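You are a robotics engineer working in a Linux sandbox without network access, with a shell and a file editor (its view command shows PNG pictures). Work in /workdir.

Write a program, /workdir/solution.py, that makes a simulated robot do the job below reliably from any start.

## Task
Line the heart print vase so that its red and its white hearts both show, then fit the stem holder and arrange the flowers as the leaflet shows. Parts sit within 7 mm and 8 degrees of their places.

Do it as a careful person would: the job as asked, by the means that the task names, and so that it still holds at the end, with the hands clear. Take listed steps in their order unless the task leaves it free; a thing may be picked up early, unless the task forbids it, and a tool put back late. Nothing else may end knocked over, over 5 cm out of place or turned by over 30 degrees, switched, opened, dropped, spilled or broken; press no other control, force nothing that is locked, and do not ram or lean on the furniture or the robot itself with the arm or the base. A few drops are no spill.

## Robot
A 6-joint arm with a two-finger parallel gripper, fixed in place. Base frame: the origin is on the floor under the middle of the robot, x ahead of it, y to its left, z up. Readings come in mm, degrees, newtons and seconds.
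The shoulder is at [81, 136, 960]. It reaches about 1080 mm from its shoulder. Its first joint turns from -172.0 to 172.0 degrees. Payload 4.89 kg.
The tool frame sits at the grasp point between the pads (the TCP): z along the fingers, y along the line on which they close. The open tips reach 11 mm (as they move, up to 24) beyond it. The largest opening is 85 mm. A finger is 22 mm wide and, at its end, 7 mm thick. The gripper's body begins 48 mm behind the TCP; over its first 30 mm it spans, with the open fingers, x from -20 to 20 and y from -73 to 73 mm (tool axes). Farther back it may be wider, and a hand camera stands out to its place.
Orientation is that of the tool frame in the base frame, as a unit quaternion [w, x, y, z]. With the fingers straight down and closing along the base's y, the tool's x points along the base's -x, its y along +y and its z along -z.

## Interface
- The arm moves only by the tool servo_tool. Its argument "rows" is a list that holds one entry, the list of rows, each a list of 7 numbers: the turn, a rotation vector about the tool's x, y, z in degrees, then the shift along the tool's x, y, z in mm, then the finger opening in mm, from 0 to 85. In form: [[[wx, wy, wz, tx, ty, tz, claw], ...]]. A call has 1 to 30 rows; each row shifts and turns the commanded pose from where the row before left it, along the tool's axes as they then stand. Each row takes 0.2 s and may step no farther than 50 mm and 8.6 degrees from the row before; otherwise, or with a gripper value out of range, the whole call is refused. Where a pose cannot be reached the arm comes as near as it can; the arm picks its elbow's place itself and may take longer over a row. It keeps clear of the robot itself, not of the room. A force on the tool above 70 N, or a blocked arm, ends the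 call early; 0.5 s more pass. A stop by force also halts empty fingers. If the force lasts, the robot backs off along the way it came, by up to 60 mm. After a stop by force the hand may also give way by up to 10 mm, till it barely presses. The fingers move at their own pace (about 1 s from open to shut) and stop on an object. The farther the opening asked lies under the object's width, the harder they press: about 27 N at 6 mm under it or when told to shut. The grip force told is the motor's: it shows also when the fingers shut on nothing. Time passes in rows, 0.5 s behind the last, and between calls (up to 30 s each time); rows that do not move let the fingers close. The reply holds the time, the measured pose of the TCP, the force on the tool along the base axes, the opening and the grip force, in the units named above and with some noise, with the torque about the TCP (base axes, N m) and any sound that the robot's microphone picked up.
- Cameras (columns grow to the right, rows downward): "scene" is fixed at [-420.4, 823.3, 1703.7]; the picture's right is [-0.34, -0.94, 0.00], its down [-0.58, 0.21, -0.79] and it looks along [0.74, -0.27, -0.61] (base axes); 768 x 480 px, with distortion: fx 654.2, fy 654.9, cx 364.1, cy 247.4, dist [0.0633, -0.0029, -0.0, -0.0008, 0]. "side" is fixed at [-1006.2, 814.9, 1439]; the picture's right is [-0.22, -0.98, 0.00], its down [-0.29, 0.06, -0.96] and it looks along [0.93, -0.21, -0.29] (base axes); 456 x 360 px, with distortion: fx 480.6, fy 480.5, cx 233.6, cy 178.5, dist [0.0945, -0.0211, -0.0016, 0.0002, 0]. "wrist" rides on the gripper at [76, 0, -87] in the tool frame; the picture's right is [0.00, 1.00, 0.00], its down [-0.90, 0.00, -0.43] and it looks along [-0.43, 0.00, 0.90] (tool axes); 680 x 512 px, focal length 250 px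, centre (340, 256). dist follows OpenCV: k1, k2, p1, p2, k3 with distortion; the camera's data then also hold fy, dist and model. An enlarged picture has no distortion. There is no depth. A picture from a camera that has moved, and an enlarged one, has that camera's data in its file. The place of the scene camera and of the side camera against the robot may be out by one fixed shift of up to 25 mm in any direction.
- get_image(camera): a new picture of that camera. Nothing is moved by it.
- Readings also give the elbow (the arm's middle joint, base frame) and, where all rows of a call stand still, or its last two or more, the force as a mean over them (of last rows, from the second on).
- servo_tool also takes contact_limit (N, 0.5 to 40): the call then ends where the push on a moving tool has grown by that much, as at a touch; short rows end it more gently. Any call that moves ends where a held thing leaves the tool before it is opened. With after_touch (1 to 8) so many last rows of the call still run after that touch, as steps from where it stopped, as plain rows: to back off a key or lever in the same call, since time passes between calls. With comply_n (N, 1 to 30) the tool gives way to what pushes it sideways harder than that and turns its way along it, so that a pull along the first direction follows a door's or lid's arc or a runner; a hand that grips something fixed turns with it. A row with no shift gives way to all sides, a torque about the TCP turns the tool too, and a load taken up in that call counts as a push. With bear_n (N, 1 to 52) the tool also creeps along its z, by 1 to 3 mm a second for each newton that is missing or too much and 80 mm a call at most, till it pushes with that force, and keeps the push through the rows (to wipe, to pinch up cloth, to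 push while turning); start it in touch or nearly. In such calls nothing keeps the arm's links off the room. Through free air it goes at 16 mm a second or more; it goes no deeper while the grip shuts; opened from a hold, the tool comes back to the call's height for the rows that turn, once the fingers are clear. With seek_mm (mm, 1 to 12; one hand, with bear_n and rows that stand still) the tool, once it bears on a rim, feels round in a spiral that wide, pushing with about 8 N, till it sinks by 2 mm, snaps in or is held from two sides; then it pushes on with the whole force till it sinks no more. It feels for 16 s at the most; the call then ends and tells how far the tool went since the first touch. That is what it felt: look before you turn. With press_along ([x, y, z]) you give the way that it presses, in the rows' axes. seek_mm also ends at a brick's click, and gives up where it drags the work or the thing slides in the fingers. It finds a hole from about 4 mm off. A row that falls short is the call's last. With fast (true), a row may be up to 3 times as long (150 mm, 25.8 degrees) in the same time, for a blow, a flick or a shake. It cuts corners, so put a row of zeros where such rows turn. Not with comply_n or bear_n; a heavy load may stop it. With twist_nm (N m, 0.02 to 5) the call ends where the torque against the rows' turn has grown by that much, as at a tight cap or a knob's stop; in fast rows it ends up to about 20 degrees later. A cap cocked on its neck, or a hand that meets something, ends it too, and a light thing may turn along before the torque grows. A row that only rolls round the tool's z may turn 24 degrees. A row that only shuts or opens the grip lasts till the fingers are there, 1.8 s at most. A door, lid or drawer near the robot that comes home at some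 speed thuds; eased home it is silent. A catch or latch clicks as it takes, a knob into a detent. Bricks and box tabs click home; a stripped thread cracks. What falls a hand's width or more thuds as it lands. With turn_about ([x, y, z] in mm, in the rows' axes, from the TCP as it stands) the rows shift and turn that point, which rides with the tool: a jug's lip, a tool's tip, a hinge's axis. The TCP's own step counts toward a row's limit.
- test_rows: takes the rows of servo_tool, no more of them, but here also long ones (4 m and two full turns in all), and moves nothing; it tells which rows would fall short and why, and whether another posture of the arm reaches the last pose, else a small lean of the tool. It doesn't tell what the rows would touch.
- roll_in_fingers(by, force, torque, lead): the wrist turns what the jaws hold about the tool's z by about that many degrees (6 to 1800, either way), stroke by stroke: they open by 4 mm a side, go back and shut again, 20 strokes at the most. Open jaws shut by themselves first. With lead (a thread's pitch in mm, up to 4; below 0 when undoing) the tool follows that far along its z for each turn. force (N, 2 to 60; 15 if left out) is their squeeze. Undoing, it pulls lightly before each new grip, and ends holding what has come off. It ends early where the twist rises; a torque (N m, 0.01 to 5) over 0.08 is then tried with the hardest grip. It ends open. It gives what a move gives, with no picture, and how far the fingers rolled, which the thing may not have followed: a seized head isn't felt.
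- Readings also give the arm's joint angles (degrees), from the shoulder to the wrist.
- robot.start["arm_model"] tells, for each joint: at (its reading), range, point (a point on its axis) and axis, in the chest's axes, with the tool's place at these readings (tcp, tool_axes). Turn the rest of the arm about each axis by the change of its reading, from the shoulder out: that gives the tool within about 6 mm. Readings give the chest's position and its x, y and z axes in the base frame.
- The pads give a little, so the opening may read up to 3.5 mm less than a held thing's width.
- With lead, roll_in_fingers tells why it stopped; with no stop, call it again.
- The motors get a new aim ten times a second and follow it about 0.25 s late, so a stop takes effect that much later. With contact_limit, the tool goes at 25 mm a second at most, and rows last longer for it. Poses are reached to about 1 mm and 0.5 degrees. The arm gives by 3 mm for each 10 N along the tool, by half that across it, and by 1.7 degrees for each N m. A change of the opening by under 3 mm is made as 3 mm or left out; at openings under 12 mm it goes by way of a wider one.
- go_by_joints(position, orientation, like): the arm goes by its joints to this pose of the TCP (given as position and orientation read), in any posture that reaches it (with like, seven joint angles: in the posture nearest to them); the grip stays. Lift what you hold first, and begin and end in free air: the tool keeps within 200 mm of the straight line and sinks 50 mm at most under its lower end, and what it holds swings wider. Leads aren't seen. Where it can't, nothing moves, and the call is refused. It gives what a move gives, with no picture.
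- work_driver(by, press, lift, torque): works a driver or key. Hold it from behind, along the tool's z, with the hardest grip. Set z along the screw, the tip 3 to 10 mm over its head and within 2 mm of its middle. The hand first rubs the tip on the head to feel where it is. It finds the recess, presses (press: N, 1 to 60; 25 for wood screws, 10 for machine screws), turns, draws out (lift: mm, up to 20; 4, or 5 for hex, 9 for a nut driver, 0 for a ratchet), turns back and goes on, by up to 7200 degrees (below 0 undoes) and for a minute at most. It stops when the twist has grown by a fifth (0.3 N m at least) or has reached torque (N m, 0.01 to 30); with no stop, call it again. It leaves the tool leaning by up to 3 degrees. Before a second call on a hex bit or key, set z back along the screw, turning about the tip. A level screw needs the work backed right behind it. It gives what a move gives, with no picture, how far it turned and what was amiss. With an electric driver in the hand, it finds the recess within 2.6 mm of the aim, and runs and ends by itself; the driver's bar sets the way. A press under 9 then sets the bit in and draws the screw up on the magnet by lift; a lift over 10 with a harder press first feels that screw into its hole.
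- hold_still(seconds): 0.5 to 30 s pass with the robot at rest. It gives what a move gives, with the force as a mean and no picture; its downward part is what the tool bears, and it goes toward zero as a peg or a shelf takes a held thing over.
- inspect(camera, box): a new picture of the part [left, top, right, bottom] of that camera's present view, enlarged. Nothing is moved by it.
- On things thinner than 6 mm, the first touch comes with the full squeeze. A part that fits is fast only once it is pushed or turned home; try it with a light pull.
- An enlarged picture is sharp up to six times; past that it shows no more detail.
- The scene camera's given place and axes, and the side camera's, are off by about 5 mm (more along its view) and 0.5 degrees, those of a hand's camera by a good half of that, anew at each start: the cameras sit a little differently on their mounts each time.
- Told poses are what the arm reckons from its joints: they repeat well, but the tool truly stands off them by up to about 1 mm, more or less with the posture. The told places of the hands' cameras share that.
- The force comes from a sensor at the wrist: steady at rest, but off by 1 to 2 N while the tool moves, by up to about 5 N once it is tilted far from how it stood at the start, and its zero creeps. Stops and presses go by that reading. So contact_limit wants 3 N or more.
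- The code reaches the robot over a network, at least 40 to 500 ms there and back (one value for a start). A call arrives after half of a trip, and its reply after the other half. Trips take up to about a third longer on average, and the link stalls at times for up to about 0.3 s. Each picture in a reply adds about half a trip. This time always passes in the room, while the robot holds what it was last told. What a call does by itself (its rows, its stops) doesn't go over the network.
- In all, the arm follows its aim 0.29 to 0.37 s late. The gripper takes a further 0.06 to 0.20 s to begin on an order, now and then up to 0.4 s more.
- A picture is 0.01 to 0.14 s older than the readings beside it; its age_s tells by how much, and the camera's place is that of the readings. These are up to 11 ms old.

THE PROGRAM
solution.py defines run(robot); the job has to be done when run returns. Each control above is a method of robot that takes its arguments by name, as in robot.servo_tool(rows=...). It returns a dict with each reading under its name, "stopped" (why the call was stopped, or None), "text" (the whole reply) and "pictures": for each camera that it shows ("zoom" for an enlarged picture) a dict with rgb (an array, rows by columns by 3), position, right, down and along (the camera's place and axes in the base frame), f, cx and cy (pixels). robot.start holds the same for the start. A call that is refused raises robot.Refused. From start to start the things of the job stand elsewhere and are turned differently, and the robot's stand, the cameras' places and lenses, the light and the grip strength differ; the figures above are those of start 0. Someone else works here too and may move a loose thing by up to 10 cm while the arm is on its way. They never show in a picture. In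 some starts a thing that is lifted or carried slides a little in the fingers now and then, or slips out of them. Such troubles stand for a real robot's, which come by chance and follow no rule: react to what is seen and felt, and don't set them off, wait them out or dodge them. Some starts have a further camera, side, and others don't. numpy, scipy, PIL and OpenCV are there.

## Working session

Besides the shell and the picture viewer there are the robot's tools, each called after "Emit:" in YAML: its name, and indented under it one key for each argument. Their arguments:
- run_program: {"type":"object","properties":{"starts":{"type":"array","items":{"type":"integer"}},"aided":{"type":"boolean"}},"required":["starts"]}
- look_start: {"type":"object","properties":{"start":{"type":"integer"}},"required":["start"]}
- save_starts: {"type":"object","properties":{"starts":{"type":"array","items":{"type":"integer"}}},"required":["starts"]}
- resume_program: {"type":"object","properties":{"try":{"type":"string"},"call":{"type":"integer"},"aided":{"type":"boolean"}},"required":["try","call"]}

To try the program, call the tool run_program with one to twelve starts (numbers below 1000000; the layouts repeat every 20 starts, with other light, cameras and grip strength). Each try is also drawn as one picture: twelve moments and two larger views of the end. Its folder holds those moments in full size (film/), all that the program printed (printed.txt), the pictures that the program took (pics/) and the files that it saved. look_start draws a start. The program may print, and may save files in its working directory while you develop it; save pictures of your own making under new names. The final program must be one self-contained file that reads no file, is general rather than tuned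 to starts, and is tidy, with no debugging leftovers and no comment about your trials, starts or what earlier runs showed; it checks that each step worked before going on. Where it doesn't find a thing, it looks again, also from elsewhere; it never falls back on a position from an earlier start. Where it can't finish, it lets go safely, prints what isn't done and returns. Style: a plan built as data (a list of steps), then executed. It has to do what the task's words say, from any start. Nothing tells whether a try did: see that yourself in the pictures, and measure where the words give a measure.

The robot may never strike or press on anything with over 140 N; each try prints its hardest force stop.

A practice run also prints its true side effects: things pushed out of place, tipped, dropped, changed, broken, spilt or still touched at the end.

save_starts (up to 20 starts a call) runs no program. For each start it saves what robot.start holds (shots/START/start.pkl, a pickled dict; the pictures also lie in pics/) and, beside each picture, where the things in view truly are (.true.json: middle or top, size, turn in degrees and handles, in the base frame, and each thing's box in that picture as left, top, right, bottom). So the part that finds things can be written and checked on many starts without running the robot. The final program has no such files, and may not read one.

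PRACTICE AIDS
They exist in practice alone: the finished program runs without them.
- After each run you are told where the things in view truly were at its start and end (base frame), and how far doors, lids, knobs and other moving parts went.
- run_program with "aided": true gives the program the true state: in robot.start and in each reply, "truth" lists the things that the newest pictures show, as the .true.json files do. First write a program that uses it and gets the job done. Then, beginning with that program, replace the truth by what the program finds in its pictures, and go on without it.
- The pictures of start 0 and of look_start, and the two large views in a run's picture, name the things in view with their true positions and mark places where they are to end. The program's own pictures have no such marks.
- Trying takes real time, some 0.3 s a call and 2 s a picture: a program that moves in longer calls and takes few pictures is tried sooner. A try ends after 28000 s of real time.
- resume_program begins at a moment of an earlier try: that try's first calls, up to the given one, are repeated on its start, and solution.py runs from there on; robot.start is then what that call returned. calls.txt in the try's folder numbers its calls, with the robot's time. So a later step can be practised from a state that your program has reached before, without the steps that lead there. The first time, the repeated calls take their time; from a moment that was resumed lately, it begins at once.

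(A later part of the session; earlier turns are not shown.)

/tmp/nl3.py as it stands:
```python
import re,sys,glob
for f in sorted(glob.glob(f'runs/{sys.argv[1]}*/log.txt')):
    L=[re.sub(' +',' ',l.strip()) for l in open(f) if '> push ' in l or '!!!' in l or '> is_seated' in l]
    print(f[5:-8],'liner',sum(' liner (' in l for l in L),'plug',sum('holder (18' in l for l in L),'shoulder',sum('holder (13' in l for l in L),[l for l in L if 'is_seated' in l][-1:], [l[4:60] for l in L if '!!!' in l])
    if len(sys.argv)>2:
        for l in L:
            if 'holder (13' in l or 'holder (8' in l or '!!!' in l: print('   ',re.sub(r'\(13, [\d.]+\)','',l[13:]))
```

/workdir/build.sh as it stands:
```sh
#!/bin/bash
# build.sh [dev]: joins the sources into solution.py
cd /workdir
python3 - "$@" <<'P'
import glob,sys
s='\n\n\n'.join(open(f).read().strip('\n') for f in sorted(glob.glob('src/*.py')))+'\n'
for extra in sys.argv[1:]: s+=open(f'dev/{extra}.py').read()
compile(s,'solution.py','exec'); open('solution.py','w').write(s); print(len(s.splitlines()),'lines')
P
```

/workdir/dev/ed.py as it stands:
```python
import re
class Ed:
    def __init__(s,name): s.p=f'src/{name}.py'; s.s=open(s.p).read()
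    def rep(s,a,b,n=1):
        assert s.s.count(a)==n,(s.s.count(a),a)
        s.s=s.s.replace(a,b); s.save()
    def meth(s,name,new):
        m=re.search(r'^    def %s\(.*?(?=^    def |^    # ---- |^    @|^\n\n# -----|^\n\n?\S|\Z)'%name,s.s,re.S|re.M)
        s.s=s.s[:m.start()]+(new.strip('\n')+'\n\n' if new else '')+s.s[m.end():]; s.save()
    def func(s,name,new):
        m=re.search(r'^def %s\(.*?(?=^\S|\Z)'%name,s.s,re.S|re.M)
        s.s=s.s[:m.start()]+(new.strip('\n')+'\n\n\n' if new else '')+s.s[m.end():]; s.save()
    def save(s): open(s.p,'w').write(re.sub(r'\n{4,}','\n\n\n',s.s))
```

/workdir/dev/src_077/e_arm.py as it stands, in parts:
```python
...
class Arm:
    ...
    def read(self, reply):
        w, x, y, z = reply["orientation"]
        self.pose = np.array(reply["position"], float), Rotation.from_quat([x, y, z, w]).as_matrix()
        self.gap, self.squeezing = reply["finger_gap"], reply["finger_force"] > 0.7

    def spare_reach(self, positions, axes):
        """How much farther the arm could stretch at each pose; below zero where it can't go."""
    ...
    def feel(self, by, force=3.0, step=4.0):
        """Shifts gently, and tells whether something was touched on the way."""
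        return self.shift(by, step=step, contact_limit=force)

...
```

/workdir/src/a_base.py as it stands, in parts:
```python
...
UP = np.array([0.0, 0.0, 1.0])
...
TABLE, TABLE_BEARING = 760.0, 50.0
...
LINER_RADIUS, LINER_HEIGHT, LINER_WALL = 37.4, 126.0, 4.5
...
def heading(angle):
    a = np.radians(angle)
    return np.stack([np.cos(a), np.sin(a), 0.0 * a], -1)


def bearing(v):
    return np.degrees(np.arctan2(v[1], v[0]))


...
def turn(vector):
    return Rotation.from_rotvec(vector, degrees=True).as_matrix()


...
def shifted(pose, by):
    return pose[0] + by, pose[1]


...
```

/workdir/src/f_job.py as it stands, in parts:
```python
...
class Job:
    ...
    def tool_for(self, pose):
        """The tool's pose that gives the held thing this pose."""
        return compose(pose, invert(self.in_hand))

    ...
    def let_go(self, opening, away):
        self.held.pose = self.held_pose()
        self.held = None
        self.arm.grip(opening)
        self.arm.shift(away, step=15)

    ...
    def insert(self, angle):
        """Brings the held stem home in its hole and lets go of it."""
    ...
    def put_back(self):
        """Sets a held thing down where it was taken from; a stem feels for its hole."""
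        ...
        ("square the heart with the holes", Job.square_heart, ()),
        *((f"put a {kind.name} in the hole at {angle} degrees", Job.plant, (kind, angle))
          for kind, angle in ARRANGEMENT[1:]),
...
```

Emit:
run_program:
  starts: [171,141,145,130]
  aided: true

```text
start 171: the program ran to its end; ended at 106 s after 69 calls; force stops 0; side effects: none; picture: runs/083_start171/film.png
truly, at the start (base frame, mm): heart print vase middle [517.0, 645.0, 833.0], turned 43.0 degrees; pink card liner middle [401.0, 827.0, 831.0], turned -37.0 degrees; stem holder middle [337.0, 742.0, 796.0], turned -37.0 degrees; heart pick middle [675.0, 549.0, 864.0], turned -30.0 degrees; red rose middle [608.0, 587.0, 847.0], turned -30.0 degrees; white rosebud middle [548.0, 478.0, 831.0], turned -30.0 degrees; red rose middle [739.0, 513.0, 847.0], turned -30.0 degrees; pink rosebud middle [611.0, 442.0, 831.0], turned -30.0 degrees; red rose middle [577.0, 533.0, 848.0], turned -30.0 degrees; white rosebud middle [677.0, 405.0, 831.0], turned -30.0 degrees; red rose middle [707.0, 457.0, 848.0], turned -30.0 degrees; pink rosebud middle [642.0, 495.0, 831.0], turned -30.0 degrees
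truly, at the end (base frame, mm): heart print vase middle [517.0, 645.0, 833.0], turned 43.0 degrees; pink card liner middle [516.0, 645.0, 836.0], turned -71.0 degrees; stem holder middle [517.0, 646.0, 903.0], turned -38.0 degrees; heart pick middle [675.0, 549.0, 864.0], turned -30.0 degrees; red rose middle [608.0, 587.0, 847.0], turned -30.0 degrees; white rosebud middle [548.0, 478.0, 831.0], turned -30.0 degrees; red rose middle [739.0, 513.0, 847.0], turned -30.0 degrees; pink rosebud middle [611.0, 442.0, 831.0], turned -30.0 degrees; red rose middle [577.0, 533.0, 848.0], turned -30.0 degrees; white rosebud middle [677.0, 405.0, 831.0], turned -30.0 degrees; red rose middle [707.0, 457.0, 848.0], turned -30.0 degrees; pink rosebud middle [642.0, 495.0, 831.0], turned -30.0 degrees; stem block middle [642.0, 495.0, 780.0], turned -30.0 degrees; leaflet middle [771.0, 700.0, 893.0], turned -45.0 degrees; red card liner middle [237.0, 816.0, 831.0], turned -37.0 degrees; liner board middle [319.0, 821.0, 764.0], turned -37.0 degrees
All done.

start 141: the program ran to its end; ended at 104 s after 67 calls; force stops 0; side effects: none; picture: runs/083_start141/film.png
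truly, at the start (base frame, mm): heart print vase middle [535.0, 692.0, 833.0], turned 30.0 degrees; pink card liner middle [404.0, 818.0, 831.0], turned -45.0 degrees; stem holder middle [329.0, 743.0, 796.0], turned -45.0 degrees; heart pick middle [709.0, 531.0, 864.0], turned -60.0 degrees; red rose middle [670.0, 597.0, 848.0], turned -60.0 degrees; white rosebud middle [563.0, 532.0, 831.0], turned -60.0 degrees; red rose middle [745.0, 466.0, 848.0], turned -60.0 degrees; pink rosebud middle [601.0, 470.0, 831.0], turned -60.0 degrees; red rose middle [617.0, 566.0, 848.0], turned -60.0 degrees; white rosebud middle [638.0, 405.0, 831.0], turned -60.0 degrees; red rose middle [691.0, 435.0, 848.0], turned -60.0 degrees; pink rosebud middle [653.0, 500.0, 831.0], turned -60.0 degrees
truly, at the end (base frame, mm): heart print vase middle [535.0, 692.0, 833.0], turned 30.0 degrees; pink card liner middle [534.0, 693.0, 836.0], turned -48.0 degrees; stem holder middle [535.0, 692.0, 903.0], turned -38.0 degrees; heart pick middle [709.0, 531.0, 864.0], turned -60.0 degrees; red rose middle [670.0, 597.0, 848.0], turned -60.0 degrees; white rosebud middle [563.0, 532.0, 831.0], turned -60.0 degrees; red rose middle [745.0, 466.0, 848.0], turned -60.0 degrees; pink rosebud middle [601.0, 470.0, 831.0], turned -60.0 degrees; red rose middle [617.0, 566.0, 848.0], turned -60.0 degrees; white rosebud middle [638.0, 405.0, 831.0], turned -60.0 degrees; red rose middle [691.0, 435.0, 848.0], turned -60.0 degrees; pink rosebud middle [653.0, 500.0, 831.0], turned -60.0 degrees; leaflet middle [771.0, 700.0, 893.0], turned -45.0 degrees; stem block middle [654.0, 500.0, 780.0], turned -60.0 degrees; liner board middle [322.0, 824.0, 764.0], turned -45.0 degrees; red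 card liner middle [240.0, 829.0, 831.0], turned -45.0 degrees
All done.

start 145: the program ran to its end; ended at 100 s after 65 calls; force stops 0; side effects: none; picture: runs/083_start145/film.png
truly, at the start (base frame, mm): heart print vase middle [533.0, 653.0, 833.0], turned 39.0 degrees; pink card liner middle [416.0, 848.0, 831.0], turned -38.0 degrees; stem holder middle [350.0, 765.0, 796.0], turned -38.0 degrees; heart pick middle [703.0, 546.0, 864.0], turned -40.0 degrees; red rose middle [644.0, 594.0, 847.0], turned -40.0 degrees; white rosebud middle [565.0, 498.0, 831.0], turned -40.0 degrees; red rose middle [760.0, 498.0, 847.0], turned -40.0 degrees; pink rosebud middle [622.0, 451.0, 830.0], turned -40.0 degrees; red rose middle [605.0, 548.0, 848.0], turned -40.0 degrees; white rosebud middle [679.0, 403.0, 831.0], turned -40.0 degrees; red rose middle [718.0, 449.0, 848.0], turned -40.0 degrees; pink rosebud middle [661.0, 498.0, 831.0], turned -40.0 degrees; red card liner middle [252.0, 841.0, 831.0], turned -38.0 degrees
truly, at the end (base frame, mm): heart print vase middle [533.0, 653.0, 833.0], turned 39.0 degrees; pink card liner middle [532.0, 653.0, 836.0], turned -75.0 degrees; stem holder middle [534.0, 653.0, 903.0], turned -39.0 degrees; heart pick middle [703.0, 546.0, 864.0], turned -40.0 degrees; red rose middle [644.0, 594.0, 847.0], turned -40.0 degrees; white rosebud middle [565.0, 498.0, 831.0], turned -40.0 degrees; red rose middle [760.0, 498.0, 847.0], turned -40.0 degrees; pink rosebud middle [622.0, 451.0, 830.0], turned -40.0 degrees; red rose middle [605.0, 548.0, 848.0], turned -40.0 degrees; white rosebud middle [679.0, 403.0, 831.0], turned -40.0 degrees; red rose middle [718.0, 449.0, 848.0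], turned -40.0 degrees; pink rosebud middle [661.0, 498.0, 831.0], turned -40.0 degrees; stem block middle [662.0, 498.0, 780.0], turned -40.0 degrees; leaflet middle [771.0, 700.0, 893.0], turned -45.0 degrees; red card liner middle [252.0, 841.0, 831.0], turned -38.0 degrees; liner board middle [334.0, 845.0, 764.0], turned -38.0 degrees
All done.

start 130: the program ran to its end; ended at 127 s after 75 calls; force stops 0; side effects: none; picture: runs/083_start130/film.png
truly, at the start (base frame, mm): heart print vase middle [481.0, 692.0, 833.0], turned 22.0 degrees; pink card liner middle [394.0, 807.0, 831.0], turned -49.0 degrees; stem holder middle [314.0, 737.0, 796.0], turned -49.0 degrees; heart pick middle [678.0, 538.0, 864.0], turned -31.0 degrees; red rose middle [612.0, 577.0, 847.0], turned -31.0 degrees; white rosebud middle [549.0, 470.0, 831.0], turned -31.0 degrees; red rose middle [740.0, 500.0, 847.0], turned -31.0 degrees; pink rosebud middle [612.0, 433.0, 831.0], turned -31.0 degrees; red rose middle [580.0, 525.0, 848.0], turned -31.0 degrees; white rosebud middle [676.0, 394.0, 831.0], turned -31.0 degrees; red rose middle [708.0, 446.0, 848.0], turned -31.0 degrees; pink rosebud middle [643.0, 484.0, 831.0], turned -31.0 degrees
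truly, at the end (base frame, mm): heart print vase middle [481.0, 692.0, 833.0], turned 22.0 degrees; pink card liner middle [482.0, 691.0, 836.0], turned -90.0 degrees; stem holder middle [481.0, 691.0, 903.0], turned -35.0 degrees; heart pick middle [678.0, 538.0, 864.0], turned -31.0 degrees; red rose middle [612.0, 577.0, 847.0], turned -31.0 degrees; white rosebud middle [549.0, 470.0, 831.0], turned -31.0 degrees; red rose middle [740.0, 500.0, 847.0], turned -31.0 degrees; pink rosebud middle [612.0, 433.0, 831.0], turned -31.0 degrees; red rose middle [580.0, 525.0, 848.0], turned -31.0 degrees; white rosebud middle [676.0, 394.0, 831.0], turned -31.0 degrees; red rose middle [708.0, 446.0, 848.0], turned -31.0 degrees; pink rosebud middle [643.0, 484.0, 831.0], turned -31.0 degrees; red card liner middle [231.0, 830.0, 831.0], turned -49.0 degrees; liner board middle [313.0, 818.0, 764.0], turned -49.0 degrees; white card liner middle [313.0, 900.0, 831.0], turned -49.0 degrees; leaflet middle [751.0, 706.0, 893.0], turned -44.0 degrees
Trying to line the vase with the pink liner: the pink liner is not where it was.
All done.
```

```bash
cd /workdir && python3 /tmp/oval.py 083 | cut -c1-120; python3 /tmp/nl3.py 083 v; for s in 171 141 145 130; do echo == $s; awk '/=== step 1/{c++} /=== step 2/{c++} c==1' runs/083_start$s/log.txt | awk '/feel<pick/{p=1} p' | grep -v "vase_edges\|heart_print\|route\|inspect" | sed 's/  */ /g' | cut -c1-175 | tail -18; done
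```

```text
/workdir/runs/083_start130 TypeError("liner_outline() got an unexpected keyword argument 'width'")
/workdir/runs/083_start141 TypeError("liner_outline() got an unexpected keyword argument 'width'")
/workdir/runs/083_start145 TypeError("liner_outline() got an unexpected keyword argument 'width'")
/workdir/runs/083_start171 TypeError("liner_outline() got an unexpected keyword argument 'width'")
083_start130 liner 1 plug 1 shoulder 1 ['> is_seated True [-0.2 -0.6 6.5] (0.6s)'] ["Trouble('the pink liner is not where it was')"]
    the pink liner is not where it was')
     (13.0, 13.0) z-0.1 xy[-0.7 -0.1] lean[-0.2 -0.1] al2.2 T [481 692 833]y22t0 [482 691 836]y-90t1 [481 691 903]y-35t0
     (8, 14) z0.0 xy[-0.7 -0.1] lean[-0.2 0. ] al2.2 T [481 692 833]y22t0 [482 691 836]y-90t1 [481 691 904]y-35t0
083_start141 liner 1 plug 1 shoulder 1 ['> is_seated True [-0.7 0. 6.4] (0.6s)'] []
     (13.0, 13.0) z0.2 xy[-0.1 0.6] lean[-0.1 -0. ] al2.2 T [535 692 833]y30t0 [534 693 836]y-48t1 [535 692 904]y-38t0
     (8, 14) z0.3 xy[0.1 0.5] lean[0.1 0. ] al2.2 T [535 692 833]y30t0 [534 692 836]y-48t1 [535 692 904]y-38t0
083_start145 liner 1 plug 1 shoulder 1 ['> is_seated True [ 0.7 -1.1 6.3] (0.8s)'] []
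     (13.0, 13.0) z-0.0 xy[ 0.4 -0.5] lean[-0.3 0.1] al2.2 T [533 653 833]y39t0 [532 653 836]y-75t1 [534 653 903]y-39t0
     (8, 14) z-0.0 xy[ 0.5 -0.3] lean[-0.3 0. ] al2.2 T [533 653 833]y39t0 [532 653 836]y-75t1 [534 653 903]y-39t0
083_start171 liner 1 plug 1 shoulder 2 ['> is_seated True [0.2 0.6 6. ] (0.7s)'] []
     (13.0, 13.0) z1.9 xy[-0.3 -0.4] lean[1.3 2.4] al2.2 T [516 645 833]y43t0 [516 645 836]y-72t0 [516 644 906]y-39t3
     (13.0, 13.65) z-0.6 xy[0.5 0.7] lean[0.1 0.1] al2.5 T [517 645 833]y43t0 [516 645 836]y-72t1 [517 646 904]y-38t0
     (8, 14) z-1.1 xy[0.5 0.8] lean[ 0. -0.3] al2.5 T [517 645 833]y43t0 [516 645 836]y-71t1 [517 646 904]y-38t0
== 171
 > fit liner_edges [ 515. 645.3 1057.1] d[-0.3 -0.1 0.3] turn[ 0.1 -0.3 0. ] q=0.86 
 > see_held_part in hand [ -2.7 -34.7 9.5] axis [-24.7 0.6 -51.7] | at [ 515.1 645.3 1057. ] mid [ 515.1 645.3 1057. ] true [([515.0, 644.0, 996.0], -71.0, 1, [932.0, 1061.0])
 > lip_centre [515.9 645.8 905. ] d[0. 0.2 0.3] 0.30 
 30 46.4 settle<probe<nest 2 [ 483.7 662.4 1042.8] F [1.4 0.7 0.3] g 4.4 41.5 
 31 47.6 settle<probe<nest 1 [ 484.8 662.2 1043.7] F [0.7 0.3 0. ] g 4.4 41.7 
 32 50.6 feel<push<probe 11 [ 484.6 662.3 1023.3] F [1.7 0.3 0.2] g 4.4 41.2 
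 > fit liner_edges [ 516.2 645.6 1015.7] d[ 0.5 -0.1 0.1] turn[ 0.3 -0.1 0. ] q=0.79 
 > fit liner_edges [ 516.5 645.7 1015.5] d[ 0.7 -0. -0.2] turn[0.2 0.3 0. ] q=0.86 
 > fit liner_edges [ 516.4 645.6 1015.7] d[-0. -0. 0.2] turn[ 0.1 -0.3 0. ] q=0.84 
 > see_held_part in hand [ -3. -35.3 9.6] axis [-24.4 0.4 -51.8] | at [ 516.4 645.6 1015.7] mid [ 516.4 645.6 1015.7] true [([516.0, 646.0, 955.0], -71.0, 1, [891.0, 1019.0])]
 > push liner (21, 3.0) z104.7 xy[ 0.5 -0.2] lean[-0.3 -0.4] al2.2 T [517 645 833]y43t0 [516 646 955]y-71t1 [337 742 796]y-37t0 
 > nest in at [ -0.2 -0.1 -15.4] 
 34 55.4 feel<line_vase 18 [483.7 662.8 933.2] F [2.4 0.4 0.8] g 4.4 41.7 
 35 57.2 grip<let_go<line_vase 3 [483.7 662.8 933. ] F [1.8 0.4 0.5] g 29.9 0.1 
 36 58.9 let_go<line_vase 4 [483.6 662.6 983.5] F [ 1.3 0.4 -0.3] g 29.9 0.0 
 37 60.5 travel<view<find 3 [ 474.7 593.8 1030.3] F [1.2 0.4 0.2] g 85.3 0.1 
 > fit liner_outline [515. 644.7 897.1] d[-0.9 -0.9 -0.9] turn[0.6 0. 0. ] q=0.81 
 > is_lined True 
== 141
 > fit liner_edges [ 534.3 692. 1056.9] d[ 0. -0. 0.1] turn[ 0. -0.1 -0. ] q=0.93 
 > see_held_part in hand [ -3.5 -35.1 9.6] axis [-22.5 1. -52.7] | at [ 534.3 692. 1056.9] mid [ 534.3 692. 1056.9] true [([536.0, 692.0, 995.0], -47.0, 3, [929.0, 1061.0])] 
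 > lip_centre [534.9 692.6 905. ] d[ 0. 0.2 -0.2] 0.41 
 31 49.7 settle<probe<nest 2 [ 502.7 708.9 1044. ] F [-0.3 0. 0.2] g 4.4 35.8 
 32 50.8 settle<probe<nest 1 [ 502.8 707.8 1043.9] F [-0.2 -0.2 0. ] g 4.4 36.2 
 33 53.8 feel<push<probe 11 [ 502.7 708. 1022.5] F [-0.1 -0.2 -0.4] g 4.4 36.3 
 > fit liner_edges [ 534.8 692. 1014.2] d[ 0.2 -0.1 -0.3] turn[ 0.2 -0.1 0. ] q=0.94 
 > fit liner_edges [ 534.9 692.1 1014.2] d[ 0.2 -0. -0.3] turn[ 0.2 -0.1 0. ] q=0.90 
 > fit liner_edges [ 534.9 692. 1014.2] d[-0. -0. 0.] turn[0. 0.1 0. ] q=0.94 
 > see_held_part in hand [ -3.5 -35.3 9.9] axis [-22.3 0.9 -52.8] | at [ 534.8 692. 1014.2] mid [ 534.8 692. 1014.2] true [([535.0, 692.0, 952.0], -47.0, 1, [888.0, 1017.0])] 
 > push liner (21, 3.0) z103.2 xy[-0.1 -0.6] lean[-0.2 -0.4] al2.2 T [535 692 833]y30t0 [535 692 952]y-47t1 [329 743 796]y-45t0 
 > nest in at [ -0.2 -0.5 -16.5] 
 35 58.6 feel<line_vase 18 [502.6 708.1 934.6] F [-0.2 -0.1 0. ] g 4.4 35.9 
 36 60.7 grip<let_go<line_vase 3 [502.6 708. 934.7] F [-0.2 -0.1 0.2] g 29.9 0.1 
 37 62.3 let_go<line_vase 4 [502.5 707.9 984.5] F [-0.2 -0.5 -0.6] g 29.9 0.0 
 38 63.8 travel<view<find 3 [ 494.6 640.2 1030.5] F [ 0. 0. -0.7] g 84.8 0.0 
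 > fit liner_outline [533.1 692.4 897.9] d[-1.7 -0. -0.1] turn[ 0.1 0.3 -0. ] q=0.93 
 > is_lined True 
== 145
 > fit liner_edges [ 531.9 653.7 1057. ] d[-0.1 -0.1 0.1] turn[ 0.1 -0.1 -0. ] q=0.95 
 > see_held_part in hand [ -3.3 -34.6 9.7] axis [-25.2 1.2 -51.5] | at [ 531.9 653.7 1057. ] mid [ 531.9 653.7 1057. ] true [([532.0, 652.0, 995.0], -73.0, 1, [930.0, 1059.0])
 > lip_centre [533.4 653.2 905. ] d[ 0.2 -0.2 0.2] 0.41 
 30 45.1 settle<probe<nest 2 [ 502.8 669.4 1044. ] F [-1.4 0.1 -0.1] g 4.4 24.7 
 31 46.1 settle<probe<nest 1 [ 501.8 670.2 1043.9] F [-2. 0.8 0.3] g 4.4 24.5 
 32 49.1 feel<push<probe 11 [ 502. 670.3 1023.2] F [-1.3 0. 0.1] g 4.4 24.0 
 > fit liner_edges [ 533.3 653.5 1015.6] d[ 0.1 -0.4 0.3] turn[0.2 0.1 0. ] q=0.89 
 > fit liner_edges [ 533.6 653.7 1015.3] d[ 0.4 -0.3 -0. ] turn[0.2 0.2 0. ] q=0.89 
 > fit liner_edges [ 533.3 653.6 1015.6] d[-0.3 -0.1 0.3] turn[ 0. -0.2 0. ] q=0.90 
 > see_held_part in hand [ -3.2 -35. 9.3] axis [-25. 1. -51.6] | at [ 533.3 653.6 1015.6] mid [ 533.3 653.6 1015.6] true [([533.0, 653.0, 953.0], -73.0, 1, [889.0, 1018.0])] 
 > push liner (21, 3.0) z104.6 xy[-0.1 0.3] lean[-0.1 -0.1] al2.2 T [533 653 833]y39t0 [533 653 953]y-73t1 [350 765 796]y-38t0 
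 > nest in at [ -0.2 0.7 -15.7] 
 34 53.9 feel<line_vase 18 [502.1 671.1 933.1] F [-1.9 0.1 0. ] g 4.4 24.4 
 35 55.9 grip<let_go<line_vase 3 [502.1 671. 933.1] F [-1.8 0. 0.3] g 29.9 0.0 
 36 57.5 let_go<line_vase 4 [502.3 670.5 983.7] F [-1.7 0.5 -0.5] g 29.9 0.0 
 37 59.0 travel<view<find 3 [ 490.8 601.3 1029.2] F [-1.3 0.3 0. ] g 85.3 0.0 
 > fit liner_outline [531.1 651.6 898.1] d[-2.1 -2.1 0.1] turn[ 0.6 -0.2 0. ] q=0.82 
 > is_lined True 
== 130
```

```bash
cd /workdir; grep -H "slipped" runs/0[2-7]*/printed.txt | sed 's/runs\///; s/\/printed.txt:Trying to//; s/: it slipped out of the fingers.//; s/ in the hole at//; s/ degrees//; s/_start/:/' | tr '\n' ';'; echo; echo; grep -H "line the vase" runs/0[2-7]*/printed.txt | grep -v "not where it was" | sed 's/runs\///; s/\/printed.txt:Trying to line the vase with the pink liner//' | cut -c1-100 | tr '\n' ';'; echo; echo; python3 - <<'P'
import glob,re,numpy as np
out=[]
for f in sorted(glob.glob('runs/0[3-7]*/log.txt')):
    t=open(f).read()
    for a,b,n in (('=== step 1 ','=== step 2 ','L'),('=== step 2 ','=== step 3 ','H')):
        if a not in t: continue
        s=t[t.index(a):]; s=s[:s.index(b)] if b in s else s
        m=re.search(r'see_held_part in hand \[([^\]]*)\] axis \[([^\]]*)\]',s)
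        if m:
            p=np.array(m[1].split(),float); ax=np.array(m[2].split(),float)
            ref=np.array([-5.8,0,4.3]) if n=='L' else np.array([3.1,0,30.3])
            if np.linalg.norm(p-ref)>3.5 or abs(ax[0]+24.3)>4: out.append(f'{f[5:-8].replace("_start",":")}{n} d{np.round(p-ref).astype(int)} s{ax[0]+24.3:.0f}')
print('; '.join(out))
P
```

```text
032:49/printed.txt:Could not fit the stem holder;033:43 put a red rose 180;033:49 fit the stem holder;033:49 put the heart pick in the middle hole;033:57 fit the stem holder;034:43/printed.txt:it slipped out of the fingers;036:43/printed.txt:it slipped out of the fingers [627.7 581.7 986. ];039:62 fit the stem holder;040:67 put a white rosebud 45;042:90 put a red rose 270;044:7132 put a red rose 0;049:107/printed.txt:TEST pink liner [ -3. -32.]; TEST stem holder [-36.   4.]; TEST seated [-74.  24.]; TEST heart [-68. -18.]; Trying to put the heart pick in the middle hole;050:114 line the vase with the pink liner;050:114 fit the stem holder;053:128 put a pink rosebud 315;057:140 fit the stem holder;057:140 fit the stem holder;060:161 fit the stem holder;064:141 fit the stem holder;077:166 put a red rose 270;

032_start43/printed.txt:Could not line the vase with the pink liner: the liner is not seen in the va;032_start43/printed.txt:Not done: line the vase with the pink liner; fit the stem holder; put the he;032_start46/printed.txt:Could not line the vase with the pink liner: the vase was not found.;032_start46/printed.txt:Not done: line the vase with the pink liner; fit the stem holder; put the he;039_start67: the pink liner is not seen in the fingers.;039_start67: the pink liner is not seen in the fingers.;039_start67: the pink liner was not found.;039_start67: the pink liner was not found.;039_start67: the pink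 liner was not found.;039_start67: the pink liner was not found.;039_start67/printed.txt:Not done: line the vase with the pink liner; fit the stem holder; put the he;040_start74: the pink liner is not seen in the fingers.;040_start74: the pink liner is not seen in the fingers.;040_start74: the pink liner is not seen in the fingers.;040_start74: the pink liner is not seen in the fingers.;040_start74: the pink liner is not seen in the fingers.;040_start74: the pink liner is not seen in the fingers.;040_start74/printed.txt:Not done: line the vase with the pink liner; fit the stem holder; put the he;050_start114: it slipped out of the fingers.;064_start130: blind once.;064_start141: blind once.;064_start142: blind once.;064_start161: blind once.;

033:47L d[3 0 5] s-0; 033:49H d[ 3 -3 -3] s4; 041:1L d[2 0 3] s-0; 048:104L d[2 0 0] s11; 049:106H d[2 0 3] s-2; 050:110L d[3 1 3] s1; 061:141L d[4 0 7] s-0; 061:141H d[4 0 8] s-0; 061:146L d[3 0 9] s-1; 061:146H d[3 0 9] s1; 061:152L d[ 3 -1 10] s-0; 061:152H d[ 5 -1  9] s0; 061:161L d[3 0 9] s-1; 061:161H d[4 0 9] s-0; 064:130L d[ 2  0 -4] s0; 064:141L d[  2   0 -10] s0; 064:161L d[3 0 5] s-3; 064:161H d[2 0 3] s-2; 075:101H d[3 1 6] s-0; 076:141H d[3 0 6] s-1; 077:163H d[1 0 4] s2
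```

```bash
cd /workdir && python3 - <<'P'
import sys; sys.path.insert(0,'dev')
from ed import Ed
e=Ed('e_arm')
e.rep('''        self.gap, self.squeezing = reply["finger_gap"], reply["finger_force"] > 0.7
''','''        self.gap = reply["finger_gap"]
        self.squeezing = reply["finger_force"] > 0.7 and self.gap > 2
''')
f=Ed('f_job')
f.rep("30, 0, LINER_WALL)","30, 1, LINER_WALL)")
f.rep("if abs(self.arm.gap - width) > 2.5:","if abs(self.arm.gap - width) > 2.5 or not self.arm.squeezing:")
f.rep('''        home = self.held.pose
        for aside''','''        home = self.held.pose
        for _ in range(10):     # what has swung in the fingers may have to be set down aslant
            if self.arm.spare_reach(*self.tool_for(shifted(home, 50 * UP))) < 5:
                home = home[0], turn(5 * np.cross(heading(bearing(home[0])), UP)) @ home[1]
        for aside''')
f.rep('''        self.let_go(self.arm.gap + 14, 60 * UP)
''','''        self.let_go(self.arm.gap + 14, 60 * UP)

    def give_up(self):
        """Lets go of a held thing where it came from, or else on whatever is under it."""
        with contextlib.suppress(*self.faults):
            self.put_back()
        if self.held and self.arm.squeezing:
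            self.arm.feel((TABLE - self.arm.pose[0][2]) * UP)
            self.let_go(self.arm.gap + 14, 60 * UP)
''')
f.rep('''                job.put_back()
''','''                job.give_up()
''')
P
./build.sh dbg x_three
```

```text
1955 lines
```

Emit:
run_program:
  starts: [114,67,74,47,110,104,43,49]
  aided: true

```text
start 114: the program ran to its end; ended at 135 s after 86 calls; force stops 0; side effects: none; picture: runs/084_start114/film.png
truly, at the start (base frame, mm): heart print vase middle [498.0, 699.0, 833.0], turned 32.0 degrees; pink card liner middle [396.0, 812.0, 831.0], turned -45.0 degrees; stem holder middle [322.0, 736.0, 796.0], turned -45.0 degrees; heart pick middle [709.0, 535.0, 864.0], turned -50.0 degrees; red rose middle [659.0, 594.0, 847.0], turned -50.0 degrees; white rosebud middle [564.0, 514.0, 831.0], turned -51.0 degrees; red rose middle [755.0, 478.0, 847.0], turned -50.0 degrees; pink rosebud middle [611.0, 457.0, 831.0], turned -50.0 degrees; red rose middle [612.0, 555.0, 848.0], turned -51.0 degrees; white rosebud middle [659.0, 400.0, 831.0], turned -50.0 degrees; red rose middle [706.0, 438.0, 848.0], turned -51.0 degrees; pink rosebud middle [658.0, 496.0, 831.0], turned -51.0 degrees
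truly, at the end (base frame, mm): heart print vase middle [498.0, 699.0, 833.0], turned 32.0 degrees; pink card liner middle [498.0, 700.0, 836.0], turned -45.0 degrees; stem holder middle [499.0, 699.0, 903.0], turned -35.0 degrees; heart pick middle [709.0, 535.0, 864.0], turned -50.0 degrees; red rose middle [659.0, 594.0, 847.0], turned -50.0 degrees; white rosebud middle [564.0, 514.0, 831.0], turned -51.0 degrees; red rose middle [755.0, 478.0, 847.0], turned -50.0 degrees; pink rosebud middle [611.0, 457.0, 831.0], turned -50.0 degrees; red rose middle [612.0, 555.0, 848.0], turned -51.0 degrees; white rosebud middle [659.0, 400.0, 831.0], turned -50.0 degrees; red rose middle [706.0, 438.0, 848.0], turned -51.0 degrees; pink rosebud middle [658.0, 496.0, 831.0], turned -51.0 degrees; red card liner middle [232.0, 823.0, 831.0], turned -45.0 degrees; liner board middle [314.0, 817.0, 764.0], turned -45.0 degrees; white card liner middle [308.0, 899.0, 831.0], turned -45.0 degrees; stem block middle [659.0, 496.0, 780.0], turned -50.0 degrees
All done.

start 67: the program ran to its end; ended at 100 s after 65 calls; force stops 0; side effects: none; picture: runs/084_start67/film.png
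truly, at the start (base frame, mm): heart print vase middle [528.0, 685.0, 833.0], turned 50.0 degrees; pink card liner middle [401.0, 814.0, 831.0], turned -48.0 degrees; stem holder middle [322.0, 743.0, 796.0], turned -48.0 degrees; heart pick middle [695.0, 521.0, 864.0], turned -57.0 degrees; red rose middle [652.0, 585.0, 847.0], turned -57.0 degrees; white rosebud middle [549.0, 516.0, 831.0], turned -57.0 degrees; red rose middle [734.0, 459.0, 847.0], turned -57.0 degrees; pink rosebud middle [589.0, 454.0, 830.0], turned -57.0 degrees; red rose middle [601.0, 552.0, 848.0], turned -57.0 degrees; white rosebud middle [630.0, 392.0, 830.0], turned -57.0 degrees; red rose middle [681.0, 425.0, 848.0], turned -57.0 degrees; pink rosebud middle [640.0, 488.0, 831.0], turned -57.0 degrees
truly, at the end (base frame, mm): heart print vase middle [528.0, 685.0, 833.0], turned 50.0 degrees; pink card liner middle [528.0, 685.0, 836.0], turned -62.0 degrees; stem holder middle [529.0, 686.0, 903.0], turned -37.0 degrees; heart pick middle [695.0, 521.0, 864.0], turned -57.0 degrees; red rose middle [652.0, 585.0, 847.0], turned -57.0 degrees; white rosebud middle [549.0, 516.0, 831.0], turned -57.0 degrees; red rose middle [734.0, 459.0, 847.0], turned -57.0 degrees; pink rosebud middle [589.0, 454.0, 830.0], turned -57.0 degrees; red rose middle [601.0, 552.0, 848.0], turned -57.0 degrees; white rosebud middle [630.0, 392.0, 830.0], turned -57.0 degrees; red rose middle [681.0, 425.0, 848.0], turned -57.0 degrees; pink rosebud middle [640.0, 488.0, 831.0], turned -57.0 degrees; leaflet middle [754.0, 709.0, 893.0], turned -45.0 degrees; stem block middle [641.0, 488.0, 780.0], turned -57.0 degrees; liner board middle [319.0, 824.0, 764.0], turned -48.0 degrees; red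 card liner middle [237.0, 834.0, 831.0], turned -48.0 degrees
All done.

start 74: the program ran to its end; ended at 96 s after 65 calls; force stops 0; side effects: none; picture: runs/084_start74/film.png
truly, at the start (base frame, mm): heart print vase middle [498.0, 699.0, 833.0], turned 32.0 degrees; pink card liner middle [396.0, 812.0, 831.0], turned -45.0 degrees; stem holder middle [321.0, 737.0, 796.0], turned -45.0 degrees; heart pick middle [708.0, 536.0, 864.0], turned -50.0 degrees; red rose middle [659.0, 594.0, 847.0], turned -50.0 degrees; white rosebud middle [564.0, 514.0, 831.0], turned -50.0 degrees; red rose middle [755.0, 478.0, 847.0], turned -50.0 degrees; pink rosebud middle [611.0, 457.0, 831.0], turned -50.0 degrees; red rose middle [612.0, 555.0, 848.0], turned -50.0 degrees; white rosebud middle [659.0, 400.0, 831.0], turned -50.0 degrees; red rose middle [706.0, 438.0, 848.0], turned -50.0 degrees; pink rosebud middle [658.0, 496.0, 831.0], turned -50.0 degrees
truly, at the end (base frame, mm): heart print vase middle [499.0, 701.0, 833.0], turned 31.0 degrees; pink card liner middle [499.0, 700.0, 835.0], turned -42.0 degrees; stem holder middle [499.0, 701.0, 903.0], turned -35.0 degrees; heart pick middle [708.0, 536.0, 864.0], turned -50.0 degrees; red rose middle [659.0, 594.0, 847.0], turned -50.0 degrees; white rosebud middle [564.0, 514.0, 831.0], turned -50.0 degrees; red rose middle [755.0, 478.0, 847.0], turned -50.0 degrees; pink rosebud middle [611.0, 457.0, 831.0], turned -50.0 degrees; red rose middle [612.0, 555.0, 848.0], turned -50.0 degrees; white rosebud middle [659.0, 400.0, 831.0], turned -50.0 degrees; red rose middle [706.0, 438.0, 848.0], turned -50.0 degrees; pink rosebud middle [658.0, 496.0, 831.0],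 turned -50.0 degrees; red card liner middle [232.0, 823.0, 831.0], turned -45.0 degrees; liner board middle [314.0, 817.0, 764.0], turned -45.0 degrees; white card liner middle [308.0, 899.0, 831.0], turned -45.0 degrees; stem block middle [659.0, 496.0, 780.0], turned -50.0 degrees
All done.

start 47: the program ran to its end; ended at 105 s after 77 calls; force stops 0; side effects: none; picture: runs/084_start47/film.png
truly, at the start (base frame, mm): heart print vase middle [528.0, 685.0, 833.0], turned 50.0 degrees; pink card liner middle [401.0, 814.0, 831.0], turned -48.0 degrees; stem holder middle [322.0, 743.0, 796.0], turned -48.0 degrees; heart pick middle [695.0, 521.0, 864.0], turned -57.0 degrees; red rose middle [652.0, 585.0, 847.0], turned -57.0 degrees; white rosebud middle [549.0, 516.0, 831.0], turned -57.0 degrees; red rose middle [734.0, 459.0, 847.0], turned -57.0 degrees; pink rosebud middle [589.0, 454.0, 830.0], turned -57.0 degrees; red rose middle [601.0, 552.0, 848.0], turned -57.0 degrees; white rosebud middle [630.0, 392.0, 830.0], turned -57.0 degrees; red rose middle [681.0, 425.0, 848.0], turned -57.0 degrees; pink rosebud middle [640.0, 488.0, 831.0], turned -57.0 degrees
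truly, at the end (base frame, mm): heart print vase middle [529.0, 685.0, 833.0], turned 50.0 degrees; pink card liner middle [528.0, 685.0, 835.0], turned -60.0 degrees; stem holder middle [528.0, 685.0, 903.0], turned -37.0 degrees; heart pick middle [695.0, 521.0, 864.0], turned -57.0 degrees; red rose middle [652.0, 585.0, 847.0], turned -57.0 degrees; white rosebud middle [549.0, 516.0, 831.0], turned -57.0 degrees; red rose middle [734.0, 459.0, 847.0], turned -57.0 degrees; pink rosebud middle [589.0, 454.0, 830.0], turned -57.0 degrees; red rose middle [601.0, 552.0, 848.0], turned -57.0 degrees; white rosebud middle [630.0, 392.0, 830.0], turned -57.0 degrees; red rose middle [681.0, 425.0, 848.0], turned -57.0 degrees; pink rosebud middle [640.0, 488.0, 831.0], turned -57.0 degrees; leaflet middle [754.0, 709.0, 893.0], turned -45.0 degrees; stem block middle [641.0, 488.0, 780.0], turned -57.0 degrees; liner board middle [319.0, 824.0, 764.0], turned -48.0 degrees; red card liner middle [237.0, 834.0, 831.0], turned -48.0 degrees
All done.

start 110: the program ran to its end; ended at 271 s after 191 calls; force stops 0; side effects: none; picture: runs/084_start110/film.png
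truly, at the start (base frame, mm): heart print vase middle [481.0, 692.0, 833.0], turned 22.0 degrees; pink card liner middle [394.0, 807.0, 831.0], turned -49.0 degrees; stem holder middle [314.0, 737.0, 796.0], turned -49.0 degrees; heart pick middle [678.0, 538.0, 864.0], turned -31.0 degrees; red rose middle [612.0, 577.0, 847.0], turned -31.0 degrees; white rosebud middle [549.0, 470.0, 831.0], turned -31.0 degrees; red rose middle [740.0, 500.0, 847.0], turned -31.0 degrees; pink rosebud middle [612.0, 433.0, 831.0], turned -31.0 degrees; red rose middle [580.0, 525.0, 848.0], turned -31.0 degrees; white rosebud middle [676.0, 394.0, 831.0], turned -31.0 degrees; red rose middle [708.0, 446.0, 848.0], turned -31.0 degrees; pink rosebud middle [643.0, 484.0, 831.0], turned -31.0 degrees
truly, at the end (base frame, mm): heart print vase middle [481.0, 692.0, 833.0], turned 22.0 degrees; pink card liner middle [398.0, 850.0, 805.0], turned -109.0 degrees; stem holder middle [314.0, 737.0, 796.0], turned -49.0 degrees; heart pick middle [678.0, 538.0, 864.0], turned -31.0 degrees; red rose middle [612.0, 577.0, 847.0], turned -31.0 degrees; white rosebud middle [549.0, 470.0, 831.0], turned -31.0 degrees; red rose middle [740.0, 500.0, 847.0], turned -31.0 degrees; pink rosebud middle [612.0, 433.0, 831.0], turned -31.0 degrees; red rose middle [580.0, 525.0, 848.0], turned -31.0 degrees; white rosebud middle [676.0, 394.0, 831.0], turned -31.0 degrees; red rose middle [708.0, 446.0, 848.0], turned -31.0 degrees; pink rosebud middle [643.0, 484.0, 831.0], turned -31.0 degrees; red card liner middle [231.0, 830.0, 831.0], turned -49.0 degrees; white card liner middle [308.0, 902.0, 831.0], turned -50.0 degrees; liner board middle [313.0, 818.0, 764.0], turned -49.0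 degrees
Trying to line the vase with the pink liner: it slipped out of the fingers.
Trying to line the vase with the pink liner: the pink liner was not found.
Trying to line the vase with the pink liner: the pink liner was not found.
Trying to line the vase with the pink liner: the pink liner was not found.
Trying to line the vase with the pink liner: the pink liner was not found.
Trying to line the vase with the pink liner: the pink liner was not found.
Not done: line the vase with the pink liner; fit the stem holder

start 104: the program ran to its end; ended at 92 s after 64 calls; force stops 0; side effects: none; picture: runs/084_start104/film.png
truly, at the start (base frame, mm): heart print vase middle [479.0, 668.0, 833.0], turned 56.0 degrees; pink card liner middle [383.0, 839.0, 831.0], turned -44.0 degrees; stem holder middle [309.0, 763.0, 796.0], turned -44.0 degrees; heart pick middle [704.0, 527.0, 864.0], turned -54.0 degrees; red rose middle [658.0, 588.0, 847.0], turned -54.0 degrees; white rosebud middle [559.0, 514.0, 831.0], turned -54.0 degrees; red rose middle [747.0, 467.0, 847.0], turned -54.0 degrees; pink rosebud middle [603.0, 454.0, 830.0], turned -54.0 degrees; red rose middle [609.0, 552.0, 848.0], turned -54.0 degrees; white rosebud middle [647.0, 393.0, 830.0], turned -54.0 degrees; red rose middle [696.0, 430.0, 848.0], turned -54.0 degrees; pink rosebud middle [652.0, 491.0, 831.0], turned -54.0 degrees; stem block middle [653.0, 491.0, 780.0], turned -54.0 degrees
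truly, at the end (base frame, mm): heart print vase middle [479.0, 668.0, 833.0], turned 56.0 degrees; pink card liner middle [478.0, 668.0, 836.0], turned -62.0 degrees; stem holder middle [479.0, 667.0, 903.0], turned -36.0 degrees; heart pick middle [704.0, 527.0, 864.0], turned -54.0 degrees; red rose middle [658.0, 588.0, 847.0], turned -54.0 degrees; white rosebud middle [559.0, 514.0, 831.0], turned -54.0 degrees; red rose middle [747.0, 467.0, 847.0], turned -54.0 degrees; pink rosebud middle [603.0, 454.0, 830.0], turned -54.0 degrees; red rose middle [609.0, 552.0, 848.0], turned -54.0 degrees; white rosebud middle [647.0, 393.0, 830.0], turned -54.0 degrees; red rose middle [696.0, 430.0, 848.0], turned -54.0 degrees; pink rosebud middle [652.0, 491.0, 831.0], turned -54.0 degrees; stem block middle [653.0, 491.0, 780.0], turned -54.0 degrees; leaflet middle [745.0, 702.0, 893.0], turned -44.0 degrees; red card liner middle [218.0, 848.0, 831.0], turned -44.0 degrees; liner board middle [301.0, 843.0, 764.0], turned -44.0 degrees
All done.

start 43: the program ran to its end; ended at 133 s after 78 calls; force stops 0; side effects: none; picture: runs/084_start43/film.png
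truly, at the start (base frame, mm): heart print vase middle [560.0, 692.0, 833.0], turned 44.0 degrees; pink card liner middle [424.0, 788.0, 831.0], turned -49.0 degrees; stem holder middle [344.0, 719.0, 796.0], turned -49.0 degrees; heart pick middle [680.0, 545.0, 864.0], turned -46.0 degrees; red rose middle [626.0, 599.0, 847.0], turned -46.0 degrees; white rosebud middle [537.0, 511.0, 831.0], turned -46.0 degrees; red rose middle [731.0, 492.0, 847.0], turned -46.0 degrees; pink rosebud middle [589.0, 459.0, 830.0], turned -46.0 degrees; red rose middle [582.0, 556.0, 848.0], turned -46.0 degrees; white rosebud middle [641.0, 405.0, 831.0], turned -46.0 degrees; red rose middle [685.0, 447.0, 848.0], turned -46.0 degrees; pink rosebud middle [632.0, 501.0, 831.0], turned -46.0 degrees; stem block middle [633.0, 502.0, 780.0], turned -46.0 degrees; red card liner middle [261.0, 811.0, 831.0], turned -49.0 degrees
truly, at the end (base frame, mm): heart print vase middle [560.0, 692.0, 833.0], turned 44.0 degrees; pink card liner middle [561.0, 691.0, 836.0], turned -51.0 degrees; stem holder middle [561.0, 692.0, 903.0], turned -38.0 degrees; heart pick middle [680.0, 545.0, 864.0], turned -46.0 degrees; red rose middle [626.0, 599.0, 847.0], turned -46.0 degrees; white rosebud middle [537.0, 511.0, 831.0], turned -46.0 degrees; red rose middle [731.0, 492.0, 847.0], turned -46.0 degrees; pink rosebud middle [589.0, 459.0, 830.0], turned -46.0 degrees; red rose middle [582.0, 556.0, 848.0], turned -46.0 degrees; white rosebud middle [641.0, 405.0, 831.0], turned -46.0 degrees; red rose middle [685.0, 447.0, 848.0], turned -46.0 degrees; pink rosebud middle [632.0, 501.0, 831.0], turned -46.0 degrees; leaflet middle [771.0, 700.0, 893.0], turned -45.0 degrees;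 stem block middle [633.0, 502.0, 780.0], turned -46.0 degrees; white card liner middle [343.0, 882.0, 831.0], turned -49.0 degrees; liner board middle [343.0, 800.0, 764.0], turned -49.0 degrees
All done.

start 49: the program ran to its end; ended at 96 s after 68 calls; force stops 0; side effects: none; picture: runs/084_start49/film.png
truly, at the start (base frame, mm): heart print vase middle [552.0, 660.0, 833.0], turned 51.0 degrees; pink card liner middle [388.0, 834.0, 831.0], turned -49.0 degrees; stem holder middle [308.0, 765.0, 796.0], turned -49.0 degrees; heart pick middle [697.0, 527.0, 864.0], turned -56.0 degrees; red rose middle [653.0, 590.0, 847.0], turned -56.0 degrees; white rosebud middle [551.0, 519.0, 831.0], turned -56.0 degrees; red rose middle [738.0, 466.0, 847.0], turned -56.0 degrees; pink rosebud middle [593.0, 458.0, 831.0], turned -56.0 degrees; red rose middle [603.0, 556.0, 848.0], turned -56.0 degrees; white rosebud middle [635.0, 397.0, 831.0], turned -56.0 degrees; red rose middle [685.0, 430.0, 848.0], turned -56.0 degrees; pink rosebud middle [643.0, 493.0, 831.0], turned -56.0 degrees
truly, at the end (base frame, mm): heart print vase middle [552.0, 660.0, 833.0], turned 51.0 degrees; pink card liner middle [552.0, 660.0, 836.0], turned -56.0 degrees; stem holder middle [552.0, 660.0, 903.0], turned -39.0 degrees; heart pick middle [697.0, 527.0, 864.0], turned -56.0 degrees; red rose middle [653.0, 590.0, 847.0], turned -56.0 degrees; white rosebud middle [551.0, 519.0, 831.0], turned -56.0 degrees; red rose middle [738.0, 466.0, 847.0], turned -56.0 degrees; pink rosebud middle [593.0, 458.0, 831.0], turned -56.0 degrees; red rose middle [603.0, 556.0, 848.0], turned -56.0 degrees; white rosebud middle [635.0, 397.0, 831.0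], turned -56.0 degrees; red rose middle [685.0, 430.0, 848.0], turned -56.0 degrees; pink rosebud middle [643.0, 493.0, 831.0], turned -56.0 degrees; stem block middle [644.0, 493.0, 780.0], turned -56.0 degrees; leaflet middle [784.0, 680.0, 893.0], turned -45.0 degrees; liner board middle [307.0, 846.0, 764.0], turned -49.0 degrees; red card liner middle [225.0, 857.0, 831.0], turned -49.0 degrees
All done.
```

```bash
cd /workdir && python3 /tmp/nl3.py 084 | cut -c1-60; for s in 110; do echo == $s; awk '/=== step 1/{c++} /=== step 2/{c++} c==1' runs/084_start$s/log.txt | awk '/feel<pick/{p=1} p' | grep -v "vase_edges\|heart_print\|inspect" | sed 's/  */ /g' | cut -c1-175 | head -14; done; for s in 114 67 74 47 104 43 49; do echo $s $(grep "grip<pick<line" runs/084_start$s/log.txt | sed 's/.* g /g /') $(awk '/=== step 1/{c++} /=== step 2/{c++} c==1' runs/084_start$s/log.txt | grep "> see_held_part" | sed 's/  */ /g; s/|.*//; s/> see_held_part in hand//' | head -3); done
```

```text
084_start104 liner 1 plug 1 shoulder 1 ['> is_seated True [-
084_start110 liner 0 plug 0 shoulder 0 [] ["Slipped('it slip
084_start114 liner 1 plug 1 shoulder 3 ['> is_seated True [ 
084_start43 liner 1 plug 1 shoulder 2 ['> is_seated True [ 0
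084_start47 liner 1 plug 1 shoulder 3 ['> is_seated True [-1
084_start49 liner 1 plug 1 shoulder 1 ['> is_seated True [-0
084_start67 liner 1 plug 1 shoulder 1 ['> is_seated True [-0
084_start74 liner 1 plug 1 shoulder 1 ['> is_seated True [-0
== 110
 23 34.6 feel<pick<line_vase 10 [361.4 822.6 901.5] F [ 0.1 2. -0.5] g 30.4 0.0 
 > fit liner_edges [393.4 807. 893.7] d[-0.2 -0.1 -0.3] turn[-0. 0. 0.] q=0.96 
 > fit liner_edges [393.4 807. 893.7] d[-0. 0.1 -0.3] turn[-0. -0. 0.] q=0.96 
 25 35.9 settle<pick<line_vase 1 [361. 821.7 901.7] F [ 0. 2. -1.1] g 30.4 0.2 
 26 37.9 grip<pick<line_vase 3 [361. 821.7 901.6] F [-0.1 1.7 -0.7] g 4.8 31.3 
 27 39.9 line_vase 6 [361.1 821.6 951.7] F [-0.1 1.8 -1.7] g 4.8 31.4 
 > route [ 515. 805. 1114.] [ 448. 706. 1064.] (0.6s)
 28 42.9 travel<over_vase<line_vase 10 [ 478.2 751.1 1087.2] F [ 0.1 1.8 -1.3] g 0.0 26.6 stopped in row 9: the held thing left the tool; the commanded pose is 
!!! Slipped('it slipped out of the fingers')
 29 44.3 grip<recover 3 [ 478.1 751. 1087.2] F [ 0. 1.8 -1. ] g 0.0 26.2 
 30 46.1 grip<recover 3 [ 478.1 751. 1087.2] F [-0.1 1.7 -1. ] g 20.7 0.1 
 31 48.7 feel<recover 9 [ 478.4 750.8 1127. ] F [-0.3 1.8 -1.6] g 20.7 0.1 
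114 g 4.3 38.7 [ -2.4 -35.2 10. ] axis [-19.8 0.9 -53.8] [ -2.8 -35. 10.4] axis [-19.8 0.7 -53.8]
67 g 4.8 31.8 [ -2.7 -35.2 9.1] axis [-24.4 1.1 -51.9] [ -2.5 -35.1 8.7] axis [-24.3 0.9 -51.9]
74 g 4.4 40.2 [ -3.6 -34. 8.6] axis [-24.5 1.1 -51.8] [ -2.6 -34.1 11. ] axis [-23.4 1.3 -52.3]
47 g 4.3 19.0 [ -3. -34.8 9.2] axis [-21.9 1.1 -52.9] [ -2.7 -34.4 8.7] axis [-21.6 1.4 -53.1]
104 g 4.6 23.0 [ -3.1 -35. 7.9] axis [-24.4 1.4 -51.8] [ -3.7 -35.3 7.9] axis [-24.3 1.3 -51.9]
43 g 4.3 26.0 [ -3.5 -34.1 8.9] axis [-24.9 1.6 -51.6] [ -3.1 -34.3 8. ] axis [-24.6 1.7 -51.7]
49 g 4.3 24.6 [ -2.3 -34.5 8.4] axis [-25. 1.9 -51.5] [ -2.5 -34.4 8.4] axis [-24.8 1.9 -51.6]
```

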